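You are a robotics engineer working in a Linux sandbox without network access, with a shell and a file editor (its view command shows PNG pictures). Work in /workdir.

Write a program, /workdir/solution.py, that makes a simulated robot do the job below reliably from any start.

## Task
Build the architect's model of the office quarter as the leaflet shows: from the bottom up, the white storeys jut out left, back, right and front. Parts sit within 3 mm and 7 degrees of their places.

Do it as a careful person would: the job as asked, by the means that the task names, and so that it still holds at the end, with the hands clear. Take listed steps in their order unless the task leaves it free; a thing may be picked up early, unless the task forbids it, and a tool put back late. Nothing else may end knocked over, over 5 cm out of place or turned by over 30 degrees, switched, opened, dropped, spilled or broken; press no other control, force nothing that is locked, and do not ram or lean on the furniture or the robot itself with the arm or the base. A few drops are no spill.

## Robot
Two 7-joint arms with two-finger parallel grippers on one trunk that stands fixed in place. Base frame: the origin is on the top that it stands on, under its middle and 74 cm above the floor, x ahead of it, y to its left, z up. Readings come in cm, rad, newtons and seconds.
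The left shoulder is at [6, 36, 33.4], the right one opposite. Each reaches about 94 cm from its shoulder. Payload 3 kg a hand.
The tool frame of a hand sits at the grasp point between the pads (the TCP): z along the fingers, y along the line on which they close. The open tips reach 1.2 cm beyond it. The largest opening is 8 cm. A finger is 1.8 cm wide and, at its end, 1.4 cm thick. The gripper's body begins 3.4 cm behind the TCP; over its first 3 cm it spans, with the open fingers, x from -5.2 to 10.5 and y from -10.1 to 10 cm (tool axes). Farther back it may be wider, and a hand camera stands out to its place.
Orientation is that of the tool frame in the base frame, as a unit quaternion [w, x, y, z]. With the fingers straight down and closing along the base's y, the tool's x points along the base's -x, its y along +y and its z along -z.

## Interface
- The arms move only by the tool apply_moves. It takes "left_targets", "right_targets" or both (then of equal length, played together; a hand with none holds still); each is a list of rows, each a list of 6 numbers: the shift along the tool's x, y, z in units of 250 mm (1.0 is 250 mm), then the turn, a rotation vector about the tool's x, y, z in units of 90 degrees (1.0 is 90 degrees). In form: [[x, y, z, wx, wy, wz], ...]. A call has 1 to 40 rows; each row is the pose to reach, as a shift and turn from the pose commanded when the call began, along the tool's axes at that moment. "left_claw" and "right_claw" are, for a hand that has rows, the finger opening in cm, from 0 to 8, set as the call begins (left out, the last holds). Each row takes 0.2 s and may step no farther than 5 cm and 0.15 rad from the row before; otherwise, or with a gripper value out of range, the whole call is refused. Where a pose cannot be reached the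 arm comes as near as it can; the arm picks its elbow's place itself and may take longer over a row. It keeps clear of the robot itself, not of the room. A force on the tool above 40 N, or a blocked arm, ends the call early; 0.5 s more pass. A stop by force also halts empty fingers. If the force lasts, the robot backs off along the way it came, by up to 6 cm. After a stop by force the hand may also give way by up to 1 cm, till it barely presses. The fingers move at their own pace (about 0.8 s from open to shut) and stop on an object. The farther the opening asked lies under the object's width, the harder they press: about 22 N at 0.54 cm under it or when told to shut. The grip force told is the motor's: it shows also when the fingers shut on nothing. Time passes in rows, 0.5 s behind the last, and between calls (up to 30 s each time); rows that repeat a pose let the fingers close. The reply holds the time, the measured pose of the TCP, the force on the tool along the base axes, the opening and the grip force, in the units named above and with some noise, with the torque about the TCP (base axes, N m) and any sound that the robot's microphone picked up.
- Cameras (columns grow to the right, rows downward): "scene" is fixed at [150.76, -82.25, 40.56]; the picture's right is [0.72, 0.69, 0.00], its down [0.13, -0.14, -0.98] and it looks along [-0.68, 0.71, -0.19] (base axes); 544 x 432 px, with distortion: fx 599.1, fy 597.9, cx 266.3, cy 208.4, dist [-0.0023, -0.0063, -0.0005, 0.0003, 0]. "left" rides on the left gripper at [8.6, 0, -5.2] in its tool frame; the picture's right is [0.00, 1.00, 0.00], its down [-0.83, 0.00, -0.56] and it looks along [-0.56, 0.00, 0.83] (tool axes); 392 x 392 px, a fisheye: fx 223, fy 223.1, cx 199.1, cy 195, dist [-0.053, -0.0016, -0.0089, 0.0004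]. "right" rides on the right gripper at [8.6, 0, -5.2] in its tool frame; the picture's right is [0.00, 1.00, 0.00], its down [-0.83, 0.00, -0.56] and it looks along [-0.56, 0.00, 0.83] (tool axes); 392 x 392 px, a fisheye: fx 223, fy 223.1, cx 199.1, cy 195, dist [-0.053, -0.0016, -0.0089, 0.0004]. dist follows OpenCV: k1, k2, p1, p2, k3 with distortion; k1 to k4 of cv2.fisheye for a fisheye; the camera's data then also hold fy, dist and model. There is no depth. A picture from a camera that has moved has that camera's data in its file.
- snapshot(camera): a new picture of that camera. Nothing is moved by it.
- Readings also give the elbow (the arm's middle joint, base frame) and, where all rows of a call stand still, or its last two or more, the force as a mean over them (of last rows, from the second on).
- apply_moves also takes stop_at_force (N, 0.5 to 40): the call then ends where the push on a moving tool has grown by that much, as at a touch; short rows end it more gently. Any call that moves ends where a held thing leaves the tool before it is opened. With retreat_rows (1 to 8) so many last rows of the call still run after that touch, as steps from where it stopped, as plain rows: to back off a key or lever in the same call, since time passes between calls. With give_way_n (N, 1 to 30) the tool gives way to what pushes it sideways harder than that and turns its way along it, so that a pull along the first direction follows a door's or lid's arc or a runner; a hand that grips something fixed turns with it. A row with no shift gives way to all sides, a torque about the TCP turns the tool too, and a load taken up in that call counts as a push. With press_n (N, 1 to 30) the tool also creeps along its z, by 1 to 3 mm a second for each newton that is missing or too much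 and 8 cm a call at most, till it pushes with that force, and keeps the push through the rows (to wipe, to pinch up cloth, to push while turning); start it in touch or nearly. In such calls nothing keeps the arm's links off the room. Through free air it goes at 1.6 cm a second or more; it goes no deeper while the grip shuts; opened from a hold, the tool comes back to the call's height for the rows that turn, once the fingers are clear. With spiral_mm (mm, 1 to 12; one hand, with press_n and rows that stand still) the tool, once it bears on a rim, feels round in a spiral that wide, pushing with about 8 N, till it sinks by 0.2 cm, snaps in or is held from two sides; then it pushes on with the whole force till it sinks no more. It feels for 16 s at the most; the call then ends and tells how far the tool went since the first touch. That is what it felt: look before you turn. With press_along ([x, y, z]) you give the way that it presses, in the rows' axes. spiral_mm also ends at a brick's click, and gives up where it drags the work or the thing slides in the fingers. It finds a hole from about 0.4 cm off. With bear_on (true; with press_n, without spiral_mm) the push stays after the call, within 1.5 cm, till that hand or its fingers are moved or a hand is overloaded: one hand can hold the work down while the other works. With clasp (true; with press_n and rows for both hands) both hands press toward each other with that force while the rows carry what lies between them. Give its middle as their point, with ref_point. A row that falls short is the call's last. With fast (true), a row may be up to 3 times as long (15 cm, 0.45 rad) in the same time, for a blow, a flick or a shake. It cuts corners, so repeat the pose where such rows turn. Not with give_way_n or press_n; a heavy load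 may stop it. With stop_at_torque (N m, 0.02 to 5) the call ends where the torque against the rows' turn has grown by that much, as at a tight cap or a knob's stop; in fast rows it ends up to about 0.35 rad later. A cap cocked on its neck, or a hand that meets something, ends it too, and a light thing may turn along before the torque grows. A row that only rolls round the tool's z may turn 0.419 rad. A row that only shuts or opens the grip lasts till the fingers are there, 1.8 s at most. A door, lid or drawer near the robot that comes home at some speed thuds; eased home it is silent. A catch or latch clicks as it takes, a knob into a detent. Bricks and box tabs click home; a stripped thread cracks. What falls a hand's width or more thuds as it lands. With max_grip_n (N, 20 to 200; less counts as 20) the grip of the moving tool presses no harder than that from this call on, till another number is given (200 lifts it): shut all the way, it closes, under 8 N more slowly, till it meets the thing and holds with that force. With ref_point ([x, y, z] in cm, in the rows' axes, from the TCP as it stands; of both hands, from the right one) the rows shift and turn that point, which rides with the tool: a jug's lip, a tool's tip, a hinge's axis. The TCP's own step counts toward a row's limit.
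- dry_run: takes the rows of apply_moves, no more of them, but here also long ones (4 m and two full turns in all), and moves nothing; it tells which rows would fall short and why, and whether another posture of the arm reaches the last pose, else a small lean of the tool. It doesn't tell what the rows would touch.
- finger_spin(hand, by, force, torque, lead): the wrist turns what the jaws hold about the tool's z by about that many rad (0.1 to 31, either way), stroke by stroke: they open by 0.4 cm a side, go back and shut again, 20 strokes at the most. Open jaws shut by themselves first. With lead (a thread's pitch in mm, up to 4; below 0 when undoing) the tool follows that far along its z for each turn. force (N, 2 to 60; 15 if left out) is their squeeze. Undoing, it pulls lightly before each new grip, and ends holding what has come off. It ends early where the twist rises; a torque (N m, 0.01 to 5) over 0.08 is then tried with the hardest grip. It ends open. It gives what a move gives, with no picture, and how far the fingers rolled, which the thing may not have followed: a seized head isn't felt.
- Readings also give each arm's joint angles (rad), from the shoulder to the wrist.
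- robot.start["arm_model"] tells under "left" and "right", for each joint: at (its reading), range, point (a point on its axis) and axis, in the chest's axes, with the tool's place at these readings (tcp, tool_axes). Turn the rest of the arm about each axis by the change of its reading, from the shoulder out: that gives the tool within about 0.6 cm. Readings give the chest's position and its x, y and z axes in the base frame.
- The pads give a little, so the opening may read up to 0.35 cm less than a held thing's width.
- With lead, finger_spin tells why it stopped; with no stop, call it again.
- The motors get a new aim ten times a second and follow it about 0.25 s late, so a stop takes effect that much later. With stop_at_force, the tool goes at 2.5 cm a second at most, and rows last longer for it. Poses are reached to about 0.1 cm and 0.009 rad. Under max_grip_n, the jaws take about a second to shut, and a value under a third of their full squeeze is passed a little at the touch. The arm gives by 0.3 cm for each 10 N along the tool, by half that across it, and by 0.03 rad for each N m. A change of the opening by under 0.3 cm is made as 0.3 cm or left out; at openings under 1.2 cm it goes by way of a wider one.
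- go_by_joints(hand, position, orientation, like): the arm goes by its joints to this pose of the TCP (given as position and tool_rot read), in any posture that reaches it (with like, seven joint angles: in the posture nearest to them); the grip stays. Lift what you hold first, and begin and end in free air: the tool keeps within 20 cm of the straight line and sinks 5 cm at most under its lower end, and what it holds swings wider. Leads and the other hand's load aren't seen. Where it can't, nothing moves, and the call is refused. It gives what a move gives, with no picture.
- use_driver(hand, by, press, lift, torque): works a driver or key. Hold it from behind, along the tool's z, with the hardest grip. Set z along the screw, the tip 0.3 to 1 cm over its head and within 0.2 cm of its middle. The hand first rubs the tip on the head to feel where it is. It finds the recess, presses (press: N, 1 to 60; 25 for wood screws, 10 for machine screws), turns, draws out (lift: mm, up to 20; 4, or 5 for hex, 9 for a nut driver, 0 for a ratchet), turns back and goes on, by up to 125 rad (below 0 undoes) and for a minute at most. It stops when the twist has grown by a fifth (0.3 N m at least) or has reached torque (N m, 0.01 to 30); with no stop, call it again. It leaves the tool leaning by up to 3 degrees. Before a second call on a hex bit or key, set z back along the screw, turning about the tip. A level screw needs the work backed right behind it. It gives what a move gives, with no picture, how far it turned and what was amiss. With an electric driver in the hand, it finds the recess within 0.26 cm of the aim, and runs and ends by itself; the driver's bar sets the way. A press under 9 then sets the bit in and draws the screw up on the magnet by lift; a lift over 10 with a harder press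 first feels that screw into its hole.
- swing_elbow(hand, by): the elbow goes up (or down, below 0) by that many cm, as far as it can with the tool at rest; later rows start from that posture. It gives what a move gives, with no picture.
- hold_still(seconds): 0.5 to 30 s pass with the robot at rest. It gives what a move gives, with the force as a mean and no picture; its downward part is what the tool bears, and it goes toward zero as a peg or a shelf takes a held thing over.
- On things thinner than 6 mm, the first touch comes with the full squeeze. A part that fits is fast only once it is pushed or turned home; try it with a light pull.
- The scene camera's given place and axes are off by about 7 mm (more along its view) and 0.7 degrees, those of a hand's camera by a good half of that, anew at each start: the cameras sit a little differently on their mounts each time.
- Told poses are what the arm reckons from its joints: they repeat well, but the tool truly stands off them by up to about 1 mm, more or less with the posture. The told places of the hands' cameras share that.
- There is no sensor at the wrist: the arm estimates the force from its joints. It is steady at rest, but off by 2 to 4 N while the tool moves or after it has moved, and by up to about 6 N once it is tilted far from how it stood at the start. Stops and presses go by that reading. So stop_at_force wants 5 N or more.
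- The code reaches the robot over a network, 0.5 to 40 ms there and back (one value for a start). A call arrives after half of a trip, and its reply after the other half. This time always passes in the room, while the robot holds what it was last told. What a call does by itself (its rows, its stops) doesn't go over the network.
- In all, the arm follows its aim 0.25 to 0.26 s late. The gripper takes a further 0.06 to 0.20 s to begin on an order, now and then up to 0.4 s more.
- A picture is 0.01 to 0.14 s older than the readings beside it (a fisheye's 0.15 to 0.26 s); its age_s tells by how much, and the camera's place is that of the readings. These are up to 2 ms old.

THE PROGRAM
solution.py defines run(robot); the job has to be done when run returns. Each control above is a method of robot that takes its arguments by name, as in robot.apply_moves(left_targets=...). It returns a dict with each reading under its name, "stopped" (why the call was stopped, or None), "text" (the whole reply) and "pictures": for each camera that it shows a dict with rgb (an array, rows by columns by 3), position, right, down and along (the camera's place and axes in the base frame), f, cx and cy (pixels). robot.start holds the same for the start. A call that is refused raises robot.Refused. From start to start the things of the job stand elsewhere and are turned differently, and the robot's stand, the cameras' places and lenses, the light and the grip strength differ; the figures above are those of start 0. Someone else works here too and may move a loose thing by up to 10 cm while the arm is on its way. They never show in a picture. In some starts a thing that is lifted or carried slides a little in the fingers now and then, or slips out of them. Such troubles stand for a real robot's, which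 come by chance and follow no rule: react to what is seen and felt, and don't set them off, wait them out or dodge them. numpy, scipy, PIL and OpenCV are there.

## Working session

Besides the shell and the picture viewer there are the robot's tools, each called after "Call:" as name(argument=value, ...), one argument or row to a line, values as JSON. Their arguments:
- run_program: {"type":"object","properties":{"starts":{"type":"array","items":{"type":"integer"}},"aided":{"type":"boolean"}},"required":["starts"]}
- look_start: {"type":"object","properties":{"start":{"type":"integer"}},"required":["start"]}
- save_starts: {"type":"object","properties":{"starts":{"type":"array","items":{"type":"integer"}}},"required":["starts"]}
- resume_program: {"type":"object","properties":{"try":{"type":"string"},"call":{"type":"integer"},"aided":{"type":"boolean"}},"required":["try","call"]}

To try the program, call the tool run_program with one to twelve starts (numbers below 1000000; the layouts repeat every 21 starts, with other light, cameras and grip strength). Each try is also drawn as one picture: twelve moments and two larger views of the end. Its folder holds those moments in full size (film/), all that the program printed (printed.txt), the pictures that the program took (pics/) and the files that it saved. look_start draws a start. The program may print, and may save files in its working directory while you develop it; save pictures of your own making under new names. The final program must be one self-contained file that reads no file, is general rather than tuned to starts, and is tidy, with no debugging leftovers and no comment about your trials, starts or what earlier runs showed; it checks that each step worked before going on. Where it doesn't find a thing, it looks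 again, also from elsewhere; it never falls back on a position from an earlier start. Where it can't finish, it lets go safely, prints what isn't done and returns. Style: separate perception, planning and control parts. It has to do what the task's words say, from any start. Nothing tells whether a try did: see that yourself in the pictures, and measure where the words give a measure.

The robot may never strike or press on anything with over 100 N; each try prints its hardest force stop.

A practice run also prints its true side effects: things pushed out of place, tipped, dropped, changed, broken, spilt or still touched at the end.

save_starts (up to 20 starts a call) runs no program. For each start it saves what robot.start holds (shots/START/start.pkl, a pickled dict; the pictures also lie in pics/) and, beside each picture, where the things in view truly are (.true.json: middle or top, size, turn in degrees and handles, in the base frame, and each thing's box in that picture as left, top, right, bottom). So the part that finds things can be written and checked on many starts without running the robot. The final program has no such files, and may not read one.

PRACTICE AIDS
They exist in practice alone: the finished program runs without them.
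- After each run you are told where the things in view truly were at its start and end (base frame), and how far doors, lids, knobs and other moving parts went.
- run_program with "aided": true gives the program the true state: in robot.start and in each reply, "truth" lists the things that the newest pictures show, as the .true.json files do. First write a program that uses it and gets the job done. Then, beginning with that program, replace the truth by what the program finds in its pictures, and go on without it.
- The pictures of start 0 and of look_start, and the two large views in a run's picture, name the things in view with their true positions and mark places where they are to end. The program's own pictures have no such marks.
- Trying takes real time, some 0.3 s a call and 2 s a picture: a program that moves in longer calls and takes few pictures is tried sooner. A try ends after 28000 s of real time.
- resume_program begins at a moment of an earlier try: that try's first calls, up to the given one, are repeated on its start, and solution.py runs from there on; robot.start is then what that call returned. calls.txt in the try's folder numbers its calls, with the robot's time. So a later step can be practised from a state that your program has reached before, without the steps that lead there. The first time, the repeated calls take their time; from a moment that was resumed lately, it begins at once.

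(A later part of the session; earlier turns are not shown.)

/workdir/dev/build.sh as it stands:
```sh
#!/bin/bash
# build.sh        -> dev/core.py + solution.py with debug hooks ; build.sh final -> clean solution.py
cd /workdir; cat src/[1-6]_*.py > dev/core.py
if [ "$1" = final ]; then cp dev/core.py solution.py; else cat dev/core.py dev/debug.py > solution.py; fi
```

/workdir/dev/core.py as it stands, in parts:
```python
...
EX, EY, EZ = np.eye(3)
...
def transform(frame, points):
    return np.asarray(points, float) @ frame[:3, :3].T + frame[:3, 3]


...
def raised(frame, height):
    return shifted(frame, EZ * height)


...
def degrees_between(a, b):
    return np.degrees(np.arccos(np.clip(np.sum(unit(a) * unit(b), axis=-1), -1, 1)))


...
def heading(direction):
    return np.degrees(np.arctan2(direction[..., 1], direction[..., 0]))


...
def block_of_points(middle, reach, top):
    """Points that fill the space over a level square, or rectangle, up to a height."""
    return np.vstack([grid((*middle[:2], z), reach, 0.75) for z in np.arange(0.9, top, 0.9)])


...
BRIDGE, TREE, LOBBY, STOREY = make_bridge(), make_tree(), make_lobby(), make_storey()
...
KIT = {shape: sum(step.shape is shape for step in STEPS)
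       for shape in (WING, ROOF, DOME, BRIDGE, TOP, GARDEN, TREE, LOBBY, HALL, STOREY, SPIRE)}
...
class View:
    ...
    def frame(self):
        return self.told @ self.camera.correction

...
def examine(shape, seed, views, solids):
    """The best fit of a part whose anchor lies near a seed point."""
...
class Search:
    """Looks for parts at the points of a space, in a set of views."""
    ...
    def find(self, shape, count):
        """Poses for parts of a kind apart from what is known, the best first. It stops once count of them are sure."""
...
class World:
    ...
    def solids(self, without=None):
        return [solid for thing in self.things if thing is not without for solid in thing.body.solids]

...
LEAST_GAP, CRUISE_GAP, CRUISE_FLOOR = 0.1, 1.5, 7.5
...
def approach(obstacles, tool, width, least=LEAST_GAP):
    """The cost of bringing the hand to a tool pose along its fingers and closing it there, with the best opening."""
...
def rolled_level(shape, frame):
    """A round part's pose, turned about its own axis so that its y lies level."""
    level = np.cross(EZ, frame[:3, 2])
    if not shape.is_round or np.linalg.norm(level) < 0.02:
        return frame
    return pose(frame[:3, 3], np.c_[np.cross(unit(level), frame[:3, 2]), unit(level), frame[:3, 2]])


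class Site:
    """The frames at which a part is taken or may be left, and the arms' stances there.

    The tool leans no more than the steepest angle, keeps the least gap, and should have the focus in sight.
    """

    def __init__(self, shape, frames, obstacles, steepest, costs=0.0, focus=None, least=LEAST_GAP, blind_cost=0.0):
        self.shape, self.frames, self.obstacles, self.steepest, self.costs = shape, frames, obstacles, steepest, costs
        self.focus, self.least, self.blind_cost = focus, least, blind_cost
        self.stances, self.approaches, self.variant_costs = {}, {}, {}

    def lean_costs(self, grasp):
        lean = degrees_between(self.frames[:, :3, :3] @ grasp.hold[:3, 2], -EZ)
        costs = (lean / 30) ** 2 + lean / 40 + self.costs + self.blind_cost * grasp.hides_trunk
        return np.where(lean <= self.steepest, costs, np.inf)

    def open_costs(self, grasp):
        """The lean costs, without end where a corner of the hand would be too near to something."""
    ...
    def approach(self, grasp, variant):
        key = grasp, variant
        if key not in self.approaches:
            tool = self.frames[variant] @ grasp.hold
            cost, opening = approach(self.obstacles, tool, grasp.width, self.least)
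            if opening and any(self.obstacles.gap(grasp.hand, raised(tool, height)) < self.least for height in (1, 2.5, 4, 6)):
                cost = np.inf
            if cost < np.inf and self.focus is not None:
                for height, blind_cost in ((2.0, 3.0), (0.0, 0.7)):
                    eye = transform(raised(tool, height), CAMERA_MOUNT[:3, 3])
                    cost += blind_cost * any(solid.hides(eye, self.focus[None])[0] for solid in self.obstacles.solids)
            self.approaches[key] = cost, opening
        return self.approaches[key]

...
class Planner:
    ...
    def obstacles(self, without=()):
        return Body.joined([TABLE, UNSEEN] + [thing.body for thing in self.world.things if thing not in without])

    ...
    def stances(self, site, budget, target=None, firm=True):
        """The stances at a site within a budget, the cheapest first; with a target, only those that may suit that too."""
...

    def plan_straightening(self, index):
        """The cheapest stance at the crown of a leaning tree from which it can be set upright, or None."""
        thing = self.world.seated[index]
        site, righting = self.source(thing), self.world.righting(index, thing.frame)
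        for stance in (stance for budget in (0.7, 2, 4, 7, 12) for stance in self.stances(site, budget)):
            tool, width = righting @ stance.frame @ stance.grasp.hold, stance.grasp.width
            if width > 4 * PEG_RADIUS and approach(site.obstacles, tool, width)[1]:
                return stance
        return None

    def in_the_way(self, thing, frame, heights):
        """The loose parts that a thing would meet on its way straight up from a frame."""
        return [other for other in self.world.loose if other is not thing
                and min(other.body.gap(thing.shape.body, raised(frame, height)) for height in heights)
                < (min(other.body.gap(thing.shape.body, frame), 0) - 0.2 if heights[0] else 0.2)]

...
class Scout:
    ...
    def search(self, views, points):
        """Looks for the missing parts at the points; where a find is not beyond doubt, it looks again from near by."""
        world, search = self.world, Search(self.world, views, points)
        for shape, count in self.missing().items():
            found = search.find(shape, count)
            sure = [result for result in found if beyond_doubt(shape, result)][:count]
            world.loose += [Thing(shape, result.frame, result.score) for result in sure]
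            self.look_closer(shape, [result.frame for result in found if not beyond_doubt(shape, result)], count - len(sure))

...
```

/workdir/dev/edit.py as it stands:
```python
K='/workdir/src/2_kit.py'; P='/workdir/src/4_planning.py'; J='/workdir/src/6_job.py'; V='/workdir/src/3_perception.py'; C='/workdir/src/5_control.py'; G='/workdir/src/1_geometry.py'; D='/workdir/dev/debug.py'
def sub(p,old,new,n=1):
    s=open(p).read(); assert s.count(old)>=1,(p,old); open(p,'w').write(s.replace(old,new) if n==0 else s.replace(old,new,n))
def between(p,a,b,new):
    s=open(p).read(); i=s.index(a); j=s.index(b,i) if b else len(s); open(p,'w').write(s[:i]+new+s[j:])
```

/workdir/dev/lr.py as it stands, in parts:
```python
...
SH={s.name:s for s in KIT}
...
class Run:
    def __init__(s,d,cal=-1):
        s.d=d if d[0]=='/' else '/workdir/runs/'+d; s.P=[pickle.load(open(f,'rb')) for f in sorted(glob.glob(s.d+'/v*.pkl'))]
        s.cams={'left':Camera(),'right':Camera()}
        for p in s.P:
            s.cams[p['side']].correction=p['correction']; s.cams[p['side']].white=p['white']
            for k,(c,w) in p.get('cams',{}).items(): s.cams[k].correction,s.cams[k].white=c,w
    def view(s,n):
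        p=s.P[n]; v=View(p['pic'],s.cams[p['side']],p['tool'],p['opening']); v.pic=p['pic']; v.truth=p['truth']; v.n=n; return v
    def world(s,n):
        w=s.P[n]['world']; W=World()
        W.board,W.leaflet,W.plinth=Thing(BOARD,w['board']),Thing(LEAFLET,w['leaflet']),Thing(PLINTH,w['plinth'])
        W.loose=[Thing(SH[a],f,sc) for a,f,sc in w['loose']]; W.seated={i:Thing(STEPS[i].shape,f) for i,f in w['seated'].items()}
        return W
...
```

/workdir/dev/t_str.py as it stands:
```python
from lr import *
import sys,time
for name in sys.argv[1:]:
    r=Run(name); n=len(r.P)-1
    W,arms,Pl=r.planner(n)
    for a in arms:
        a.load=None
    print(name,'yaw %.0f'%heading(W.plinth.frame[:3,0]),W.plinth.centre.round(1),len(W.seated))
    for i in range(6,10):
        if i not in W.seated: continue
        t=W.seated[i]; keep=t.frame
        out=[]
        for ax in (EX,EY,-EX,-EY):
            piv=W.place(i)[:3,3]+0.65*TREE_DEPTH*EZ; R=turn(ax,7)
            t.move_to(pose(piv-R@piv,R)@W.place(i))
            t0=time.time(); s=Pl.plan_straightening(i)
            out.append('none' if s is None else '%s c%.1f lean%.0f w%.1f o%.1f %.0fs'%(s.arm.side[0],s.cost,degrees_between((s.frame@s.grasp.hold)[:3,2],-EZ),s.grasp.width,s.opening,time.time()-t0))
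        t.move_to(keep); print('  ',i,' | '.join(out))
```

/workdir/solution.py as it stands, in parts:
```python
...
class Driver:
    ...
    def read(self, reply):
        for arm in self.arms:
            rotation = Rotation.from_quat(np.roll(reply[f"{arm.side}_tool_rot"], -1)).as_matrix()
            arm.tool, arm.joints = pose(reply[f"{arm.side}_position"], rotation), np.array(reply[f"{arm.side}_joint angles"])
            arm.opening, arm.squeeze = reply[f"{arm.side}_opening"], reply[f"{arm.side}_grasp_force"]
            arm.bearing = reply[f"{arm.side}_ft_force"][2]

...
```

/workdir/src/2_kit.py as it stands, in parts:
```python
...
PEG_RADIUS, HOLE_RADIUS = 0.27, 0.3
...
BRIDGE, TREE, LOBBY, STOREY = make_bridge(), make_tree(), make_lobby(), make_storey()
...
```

```bash
cd /workdir/dev; cat > /tmp/e.py <<'E'
from edit import *
sub(P,'''    The tool leans no more than the steepest angle, keeps the least gap, and should have the focus in sight.
    """

    def __init__(self, shape, frames, obstacles, steepest, costs=0.0, focus=None, least=LEAST_GAP, blind_cost=0.0):
        self.shape, self.frames, self.obstacles, self.steepest, self.costs = shape, frames, obstacles, steepest, costs
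        self.focus, self.least, self.blind_cost = focus, least, blind_cost
''','''    The tool leans no more than the steepest angle, keeps the least gap, also when it is raised by each of the
    rises, and should have the focus in sight.
    """

    def __init__(self, shape, frames, obstacles, steepest, costs=0.0, focus=None, least=LEAST_GAP, blind_cost=0.0,
                 rises=(1, 2.5, 4, 6)):
        self.shape, self.frames, self.obstacles, self.steepest, self.costs = shape, frames, obstacles, steepest, costs
        self.focus, self.least, self.blind_cost, self.rises = focus, least, blind_cost, rises
''')
sub(P,"raised(tool, height)) < self.least for height in (1, 2.5, 4, 6)):","raised(tool, rise)) < self.least for rise in self.rises):")
between(P,"    def plan_straightening(","    def in_the_way(",'''    def plan_straightening(self, index):
        """The cheapest stance at the crown of a leaning tree from which it can be set upright, or None."""
        thing = self.world.seated[index]
        site = Site(TREE, rolled_level(TREE, thing.frame) @ TREE.symmetries, self.obstacles([thing]), 80,
                    focus=thing.centre + 0.3 * EZ, rises=[0.3])
        righting = self.world.righting(index, thing.frame)
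        for stance in (stance for budget in (0.7, 2, 4, 7, 12) for stance in self.stances(site, budget, firm=budget < 7)):
            tool, grasp = righting @ stance.frame @ stance.grasp.hold, stance.grasp
            if 4 * PEG_RADIUS < grasp.width and abs(grasp.hold[2, 1]) < 0.1 and approach(site.obstacles, tool, grasp.width)[1]:
                return stance
        return None

''')
E
PYTHONPATH=. python3 /tmp/e.py; cd ..; bash dev/build.sh; cd dev
OMP_NUM_THREADS=1 python3 t_str.py 017_start56 017_start57 017_start52  > /tmp/a.txt 2>&1 &
OMP_NUM_THREADS=1 python3 t_str.py 017_start42 017_start50 017_start51  > /tmp/b.txt 2>&1; wait; cat /tmp/a.txt /tmp/b.txt | grep -v "^   [67]"; grep -n "_SITE" ../src/2_kit.py | head -4
```

```text
017_start56 yaw 90 [49.  12.   2.2] 18
   8 l c5.9 lean32 w2.3 o4.1 3s | l c3.6 lean37 w2.3 o4.1 1s | none | none
   9 l c4.8 lean36 w2.3 o4.1 0s | l c3.1 lean34 w2.3 o4.1 1s | r c1.4 lean11 w2.3 o4.1 0s | r c1.7 lean11 w2.3 o4.1 0s
017_start57 yaw -91 [51.5  9.2  2.2] 18
   8 none | r c11.7 lean38 w2.3 o4.1 2s | r c7.2 lean45 w2.3 o4.1 4s | r c4.5 lean37 w2.3 o4.1 1s
   9 r c1.3 lean11 w2.3 o4.1 0s | l c3.2 lean11 w2.3 o4.1 0s | none | r c7.0 lean22 w2.3 o2.9 1s
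017_start52 yaw -3 [47.6  9.3  2.2] 18
   8 l c5.3 lean22 w2.3 o4.1 0s | none | l c7.1 lean38 w2.3 o4.1 1s | l c1.5 lean17 w2.3 o4.1 0s
   9 l c3.3 lean19 w2.3 o4.1 0s | l c0.9 lean11 w2.3 o4.1 0s | r c1.8 lean11 w2.3 o4.1 0s | l c2.0 lean21 w2.3 o4.1 0s
017_start42 yaw 89 [49.1 12.4  2.2] 18
   8 l c7.8 lean52 w2.3 o2.9 1s | l c4.7 lean37 w2.3 o4.1 0s | r c7.0 lean42 w2.3 o4.1 2s | r c6.1 lean39 w2.3 o4.1 2s
   9 l c3.5 lean21 w2.3 o4.1 0s | l c2.1 lean21 w2.3 o4.1 1s | r c1.3 lean11 w2.3 o4.1 0s | r c2.1 lean11 w2.3 o4.1 0s
017_start50 yaw 91 [44.2 18.5  2.1] 18
   8 l c4.8 lean29 w2.3 o4.1 2s | l c3.3 lean37 w2.3 o4.1 0s | none | none
   9 l c3.4 lean21 w2.3 o4.1 0s | r c2.2 lean21 w2.3 o4.1 0s | r c1.8 lean11 w2.3 o4.1 0s | r c1.7 lean11 w2.3 o4.1 0s
017_start51 yaw 88 [49.2  7.9  2.1] 18
   8 r c5.5 lean34 w2.3 o4.1 2s | r c3.4 lean37 w2.3 o4.1 0s | none | r c7.4 lean38 w2.3 o4.1 2s
   9 l c4.0 lean21 w2.3 o4.1 0s | l c4.1 lean21 w2.3 o4.1 0s | r c1.1 lean11 w2.3 o4.1 0s | r c1.6 lean11 w2.3 o4.1 0s
177:TOWER_SITE, WING_SITE, HALL_SITE, BRIDGE_SITE = (-6.0, 3.5), (6.8, 6.0), (7.8, -5.5), (0.0, -5.0)
178:TREE_SITES = [(7.0, 0.4), (-10.0, -7.4), (-10.0, -3.4), (-5.8, -7.4)]
311:    paint(*TOWER_SITE, 3.0, 3.0, "plot")
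312:    paint(*WING_SITE, 4.6, 2.3, "clay")
```

```bash
cd /workdir/dev; cat > t_sv2.py <<'E'
from lr import *
import sys,time
from multiprocessing import Pool
np.set_printoptions(precision=1,suppress=True,linewidth=200)
names=sys.argv[2].split(',')
def one(d):
    r=Run(d); N=next(n for n,p in enumerate(r.P) if 'survey' not in p['caller']); out=d[-11:]
    views=[r.view(n) for n in range(2,N) if 'look_closer' not in r.P[n]['caller']]
    TT={}
    for p in r.P[:N]:
        for t in p['truth'] or []: TT[t['name'],tuple(np.round(t['centre']))]=t
    for name in names:
        shape=SH[name]; W=r.world(N); order=list(KIT)
        W.loose=[t for t in W.loose if order.index(t.shape)<order.index(shape)]
        pts=transform(W.board.frame, block_of_points((0, 0), (48, 26), 5.0)); t=time.time()
        F=Search(W,views,pts).find(shape,KIT[shape])
        T=[t for t in TT.values() if name in t['name']]
        out+=' | %s '%name[:6]
        for f in F[:KIT[shape]+1]:
            c=transform(f.frame,shape.centre); t=min(T,key=lambda t:np.linalg.norm(c-t['centre']),default=None)
            if t is None or np.linalg.norm(c-t['centre'])>1: out+='(%.2f) '%f.score; continue
            tilt=degrees_between(f.frame[:3,2],EZ); per=360/(shape.symmetry or 1e9); dy=(heading(f.frame[:3,0])-t['yaw']+per/2)%per-per/2
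            out+='%.2f'%f.score+(' TILT%.0f/%.0f'%(tilt,t['tilt']) if abs(tilt-t['tilt'])>15 else ' YAW%.0f'%dy if abs(dy)>10 and tilt<45 else '')+' '
    return out
for o in Pool(2).imap(one,sorted(glob.glob('/workdir/runs/'+sys.argv[1]))): print(o,flush=True)
E
OMP_NUM_THREADS=1 timeout 560 python3 t_sv2.py '017_*' "wing floor,solar roof,tower top,roof garden,lobby block,round hall,storey"
```

```text
017_start42 | wing f 0.59 0.58  | solar  0.59  | tower  0.37  | roof g 0.56  | lobby  0.53  | round  0.66  | storey 0.50 0.50 0.49 0.46 
017_start45 | wing f 0.49 0.44  | solar  0.65  | tower  0.46  | roof g 0.56  | lobby  0.52  | round  0.52  | storey 0.58 0.54 0.53 0.51 
017_start46 | wing f 0.48 0.48  | solar  0.59  | tower  0.50  | roof g 0.67  | lobby  0.63  | round  0.66  | storey 0.65 0.56 0.56 0.55 
017_start49 | wing f 0.48 0.45  | solar  0.63  | tower  0.38  | roof g 0.52  | lobby  0.51  | round  0.49  | storey 0.51 0.47 0.45 0.45 
017_start50 | wing f 0.47 0.44  | solar  0.50  | tower  0.46  | roof g 0.58  | lobby  0.49  | round  0.43  | storey 0.52 0.51 0.50 0.49 
017_start51 | wing f 0.48 0.45  | solar  0.51  | tower  0.43  | roof g 0.57  | lobby  0.52  | round  0.58  | storey 0.56 0.55 0.55 0.48 
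017_start52 | wing f 0.48 0.45  | solar  0.57  | tower  0.45  | roof g 0.56  | lobby  0.45  | round  0.62  | storey 0.57 0.56 0.53 0.50 
017_start53 | wing f 0.50 0.44  | solar  0.58  | tower  0.44  | roof g 0.59  | lobby  0.55  | round  0.62  | storey 0.58 0.51 0.50 0.48 
017_start56 | wing f 0.50 0.47  | solar  0.54  | tower  0.45  | roof g 0.55  | lobby  0.54  | round  0.64  | storey 0.51 0.49 0.46 0.45 
017_start57 | wing f 0.46 0.45  | solar  0.54  | tower  0.45  | roof g 0.53  | lobby  0.53  | round  0.47  | storey 0.57 0.52 0.47 0.46 
017_start58 | wing f 0.51 0.40  | solar  0.46  | tower  0.38  | roof g 0.57  | lobby  0.52  | round  0.57  | storey 0.53 0.52 0.51 0.49 
017_start60 | wing f 0.47 0.47  | solar  0.63  | tower  0.46  | roof g 0.53  | lobby  0.49  | round  0.54  | storey 0.55 0.49 0.49 0.45 
```

```bash
cd /workdir/dev; cat > t_x.py <<'E'
from lr import *
np.set_printoptions(precision=1,suppress=True,linewidth=200)
r=Run('017_start49')
for n in range(128,min(150,len(r.P))):
    T=[t for t in r.P[n]['truth'] or [] if 'storey' in t['name'] and t['tilt']>60]
    print(n,r.P[n]['caller'][-3:],[(np.round(t['centre'],1),t['tilt'],t['yaw']) for t in T])
T=[t for t in r.P[143]['truth'] if 'storey' in t['name'] and t['tilt']>60][0]
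W=r.world(143); W.loose=[t for t in W.loose if np.linalg.norm(t.centre-T['centre'])>2]
for ns in ([143,144,145],[132,140],[140]):
    views=[r.view(n) for n in ns]
    b=examine(STOREY,np.array(T['centre']),views,W.solids())
    print(ns,b and (b.score,b.frame[:3,3],degrees_between(b.frame[:3,2],EZ),heading(b.frame[:3,0])))
E
OMP_NUM_THREADS=1 python3 t_x.py; cat seats.py fin.py | head -70
```

```text
128 ['look_again', 'look_around', 'look'] [(array([54.3,  6.8,  5.8]), 139, 10.0)]
129 ['look_again', 'look_around', 'look'] [(array([54.3,  6.8,  5.8]), 139, 10.0)]
130 ['look_closer', 'look_around', 'look'] [(array([54.3,  6.8,  5.8]), 139, 10.0)]
131 ['look_closer', 'look_around', 'look'] [(array([54.3,  6.8,  5.8]), 139, 10.0)]
132 ['look_closer', 'look_around', 'look'] [(array([54.3,  6.8,  5.8]), 139, 10.0)]
133 ['carry_out', 'pick', 'take'] [(array([54.3,  6.8,  5.8]), 139, 10.0)]
134 ['carry_out', 'seat', 'sight_seat'] [(array([47. ,  6.9, 14.8]), 180, 180.0)]
135 ['carry_out', 'seat', 'sight_seat'] [(array([46.8,  6.9, 14.2]), 179, 180.0)]
136 ['carry_out', 'seat', 'sight_seat'] [(array([46.9,  6.9, 14.2]), 178, -180.0)]
137 ['build', 'try_step', 'carry_out'] [(array([46.1,  6.3, 13.7]), 180, 179.0)]
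138 ['inspect', 'look_around', 'look'] [(array([46.1,  6.3, 13.7]), 180, 179.0)]
139 ['inspect', 'look_around', 'look'] [(array([46.1,  6.3, 13.7]), 180, 179.0)]
140 ['inspect', 'look_around', 'look'] [(array([46.1,  6.3, 13.7]), 180, 179.0)]
141 ['inspect', 'look_around', 'look'] [(array([46.1,  6.3, 13.7]), 180, 179.0)]
142 ['inspect', 'look_around', 'look'] [(array([46.1,  6.3, 13.7]), 180, 179.0)]
143 ['inspect', 'look_around', 'look'] [(array([46.1,  6.3, 13.7]), 180, 179.0)]
144 ['carry_out', 'pick', 'take'] [(array([46.1,  6.3, 13.7]), 180, 179.0)]
145 ['carry_out', 'seat', 'sight_seat'] [(array([46.9,  6.9, 14.8]), 180, 180.0)]
146 ['carry_out', 'seat', 'sight_seat'] [(array([46.9,  6.9, 14.2]), 180, -180.0)]
147 ['carry_out', 'seat', 'sight_seat'] [(array([46.9,  6.8, 14.2]), 180, 180.0)]
148 ['carry_out', 'seat', 'sight_seat'] [(array([46.9,  7.1, 14. ]), 179, -180.0)]
149 ['recover', 'empty_hands', 'put_down'] [(array([56.6, 38.3,  4.7]), 179, -150.0)]
[143, 144, 145] (np.float64(0.28961433990862073), array([47.4,  6.2, 15.3]), np.float64(179.1225095889025), np.float64(179.28927971767672))
[132, 140] None
[140] None
import glob,re,sys
from collections import defaultdict
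S=defaultdict(list); N=defaultdict(int)
for d in sorted(glob.glob('/workdir/runs/'+sys.argv[1]+'*'),key=lambda s:int(s.split('start')[1])):
    cur=None; ev=[]
    def flush():
        if cur and ev:
            N[cur]+=1
            if len([e for e in ev if e[0] in '-0123456789'])>1 or any(e[0] in 'PHX' for e in ev): S[cur].append(d.split('start')[1]+':'+','.join(ev))
    nf=0
    for l in open(d+'/log.txt'):
        if '==== ' in l:
            flush(); ev=[]; m=re.search(r'==== step \d+ (.*)',l); cur=m and re.sub(r' \d| jutting.*','',m[1])
        elif ' feel ' in l and 'load' in l: nf+=1
        elif ' lower ' in l: ev.append(l.split('lower')[1].split()[0]+'p'*(nf>1)+'s'*('spiral' in l)); nf=0; ev[-1]=ev[-1]
        elif 'held' in l or 'closed' in l: nf=0
        elif 'stands_home False' in l: ev.append('H')
        elif 'TROUBLE' in l and ev: ev.append('X')
        elif 'INSPECT' in l and ev: ev.append('i')
        elif 'confirm' in l and 'False' in l and ev and ev[-1]=='i': ev.append('Xbad'+l.split('False')[1].strip().split()[0][1:])
    flush()
for k in N: print(k,N[k],' '.join(S[k]))
from lr import *
import sys
np.set_printoptions(precision=2,suppress=True,linewidth=200)
def final_truth(r):
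    for p in r.P[::-1]:
        if p['truth'] and any('plinth' in t['name'] for t in p['truth']): yield p
for d in sorted(glob.glob('/workdir/runs/'+sys.argv[1]+'*'),key=lambda s:int(s.split('start')[1])):
    r=Run(d); W=r.world(len(r.P)-1); out=[]
    for i in (6,7,8,9,17):
        hist=[]
        for p in final_truth(r):
            if i not in p['world']['seated']: break
            pl=[t for t in p['truth'] if 'plinth' in t['name']][0]
            k=round(wrapped_degrees(heading(W.plinth.frame[:3,0])-pl['yaw'])/90)*90
            F=pose((*pl['centre'][:2],0.9),turn(EZ,pl['yaw']+k))
            c=transform(F@STEPS[i].place,STEPS[i].shape.centre)
            for t in p['truth']:
                if STEPS[i].shape.name in t['name'] and np.linalg.norm(c-t['centre'])<1: hist.append((np.array(t['centre'])-c,t['tilt']))
            if hist: break
        est=W.misfit(i,W.seated[i].frame) if i in W.seated else None
        out.append('%d %s est %s'%(i,hist and '%s t%s'%hist[0] or '',est and np.array(est)))
    print(d.split('start')[1],' | '.join(out))
```

```bash
cd /workdir; bash dev/build.sh; python3 -c "import ast;ast.parse(open('solution.py').read())"
```

```text
(no output)
```

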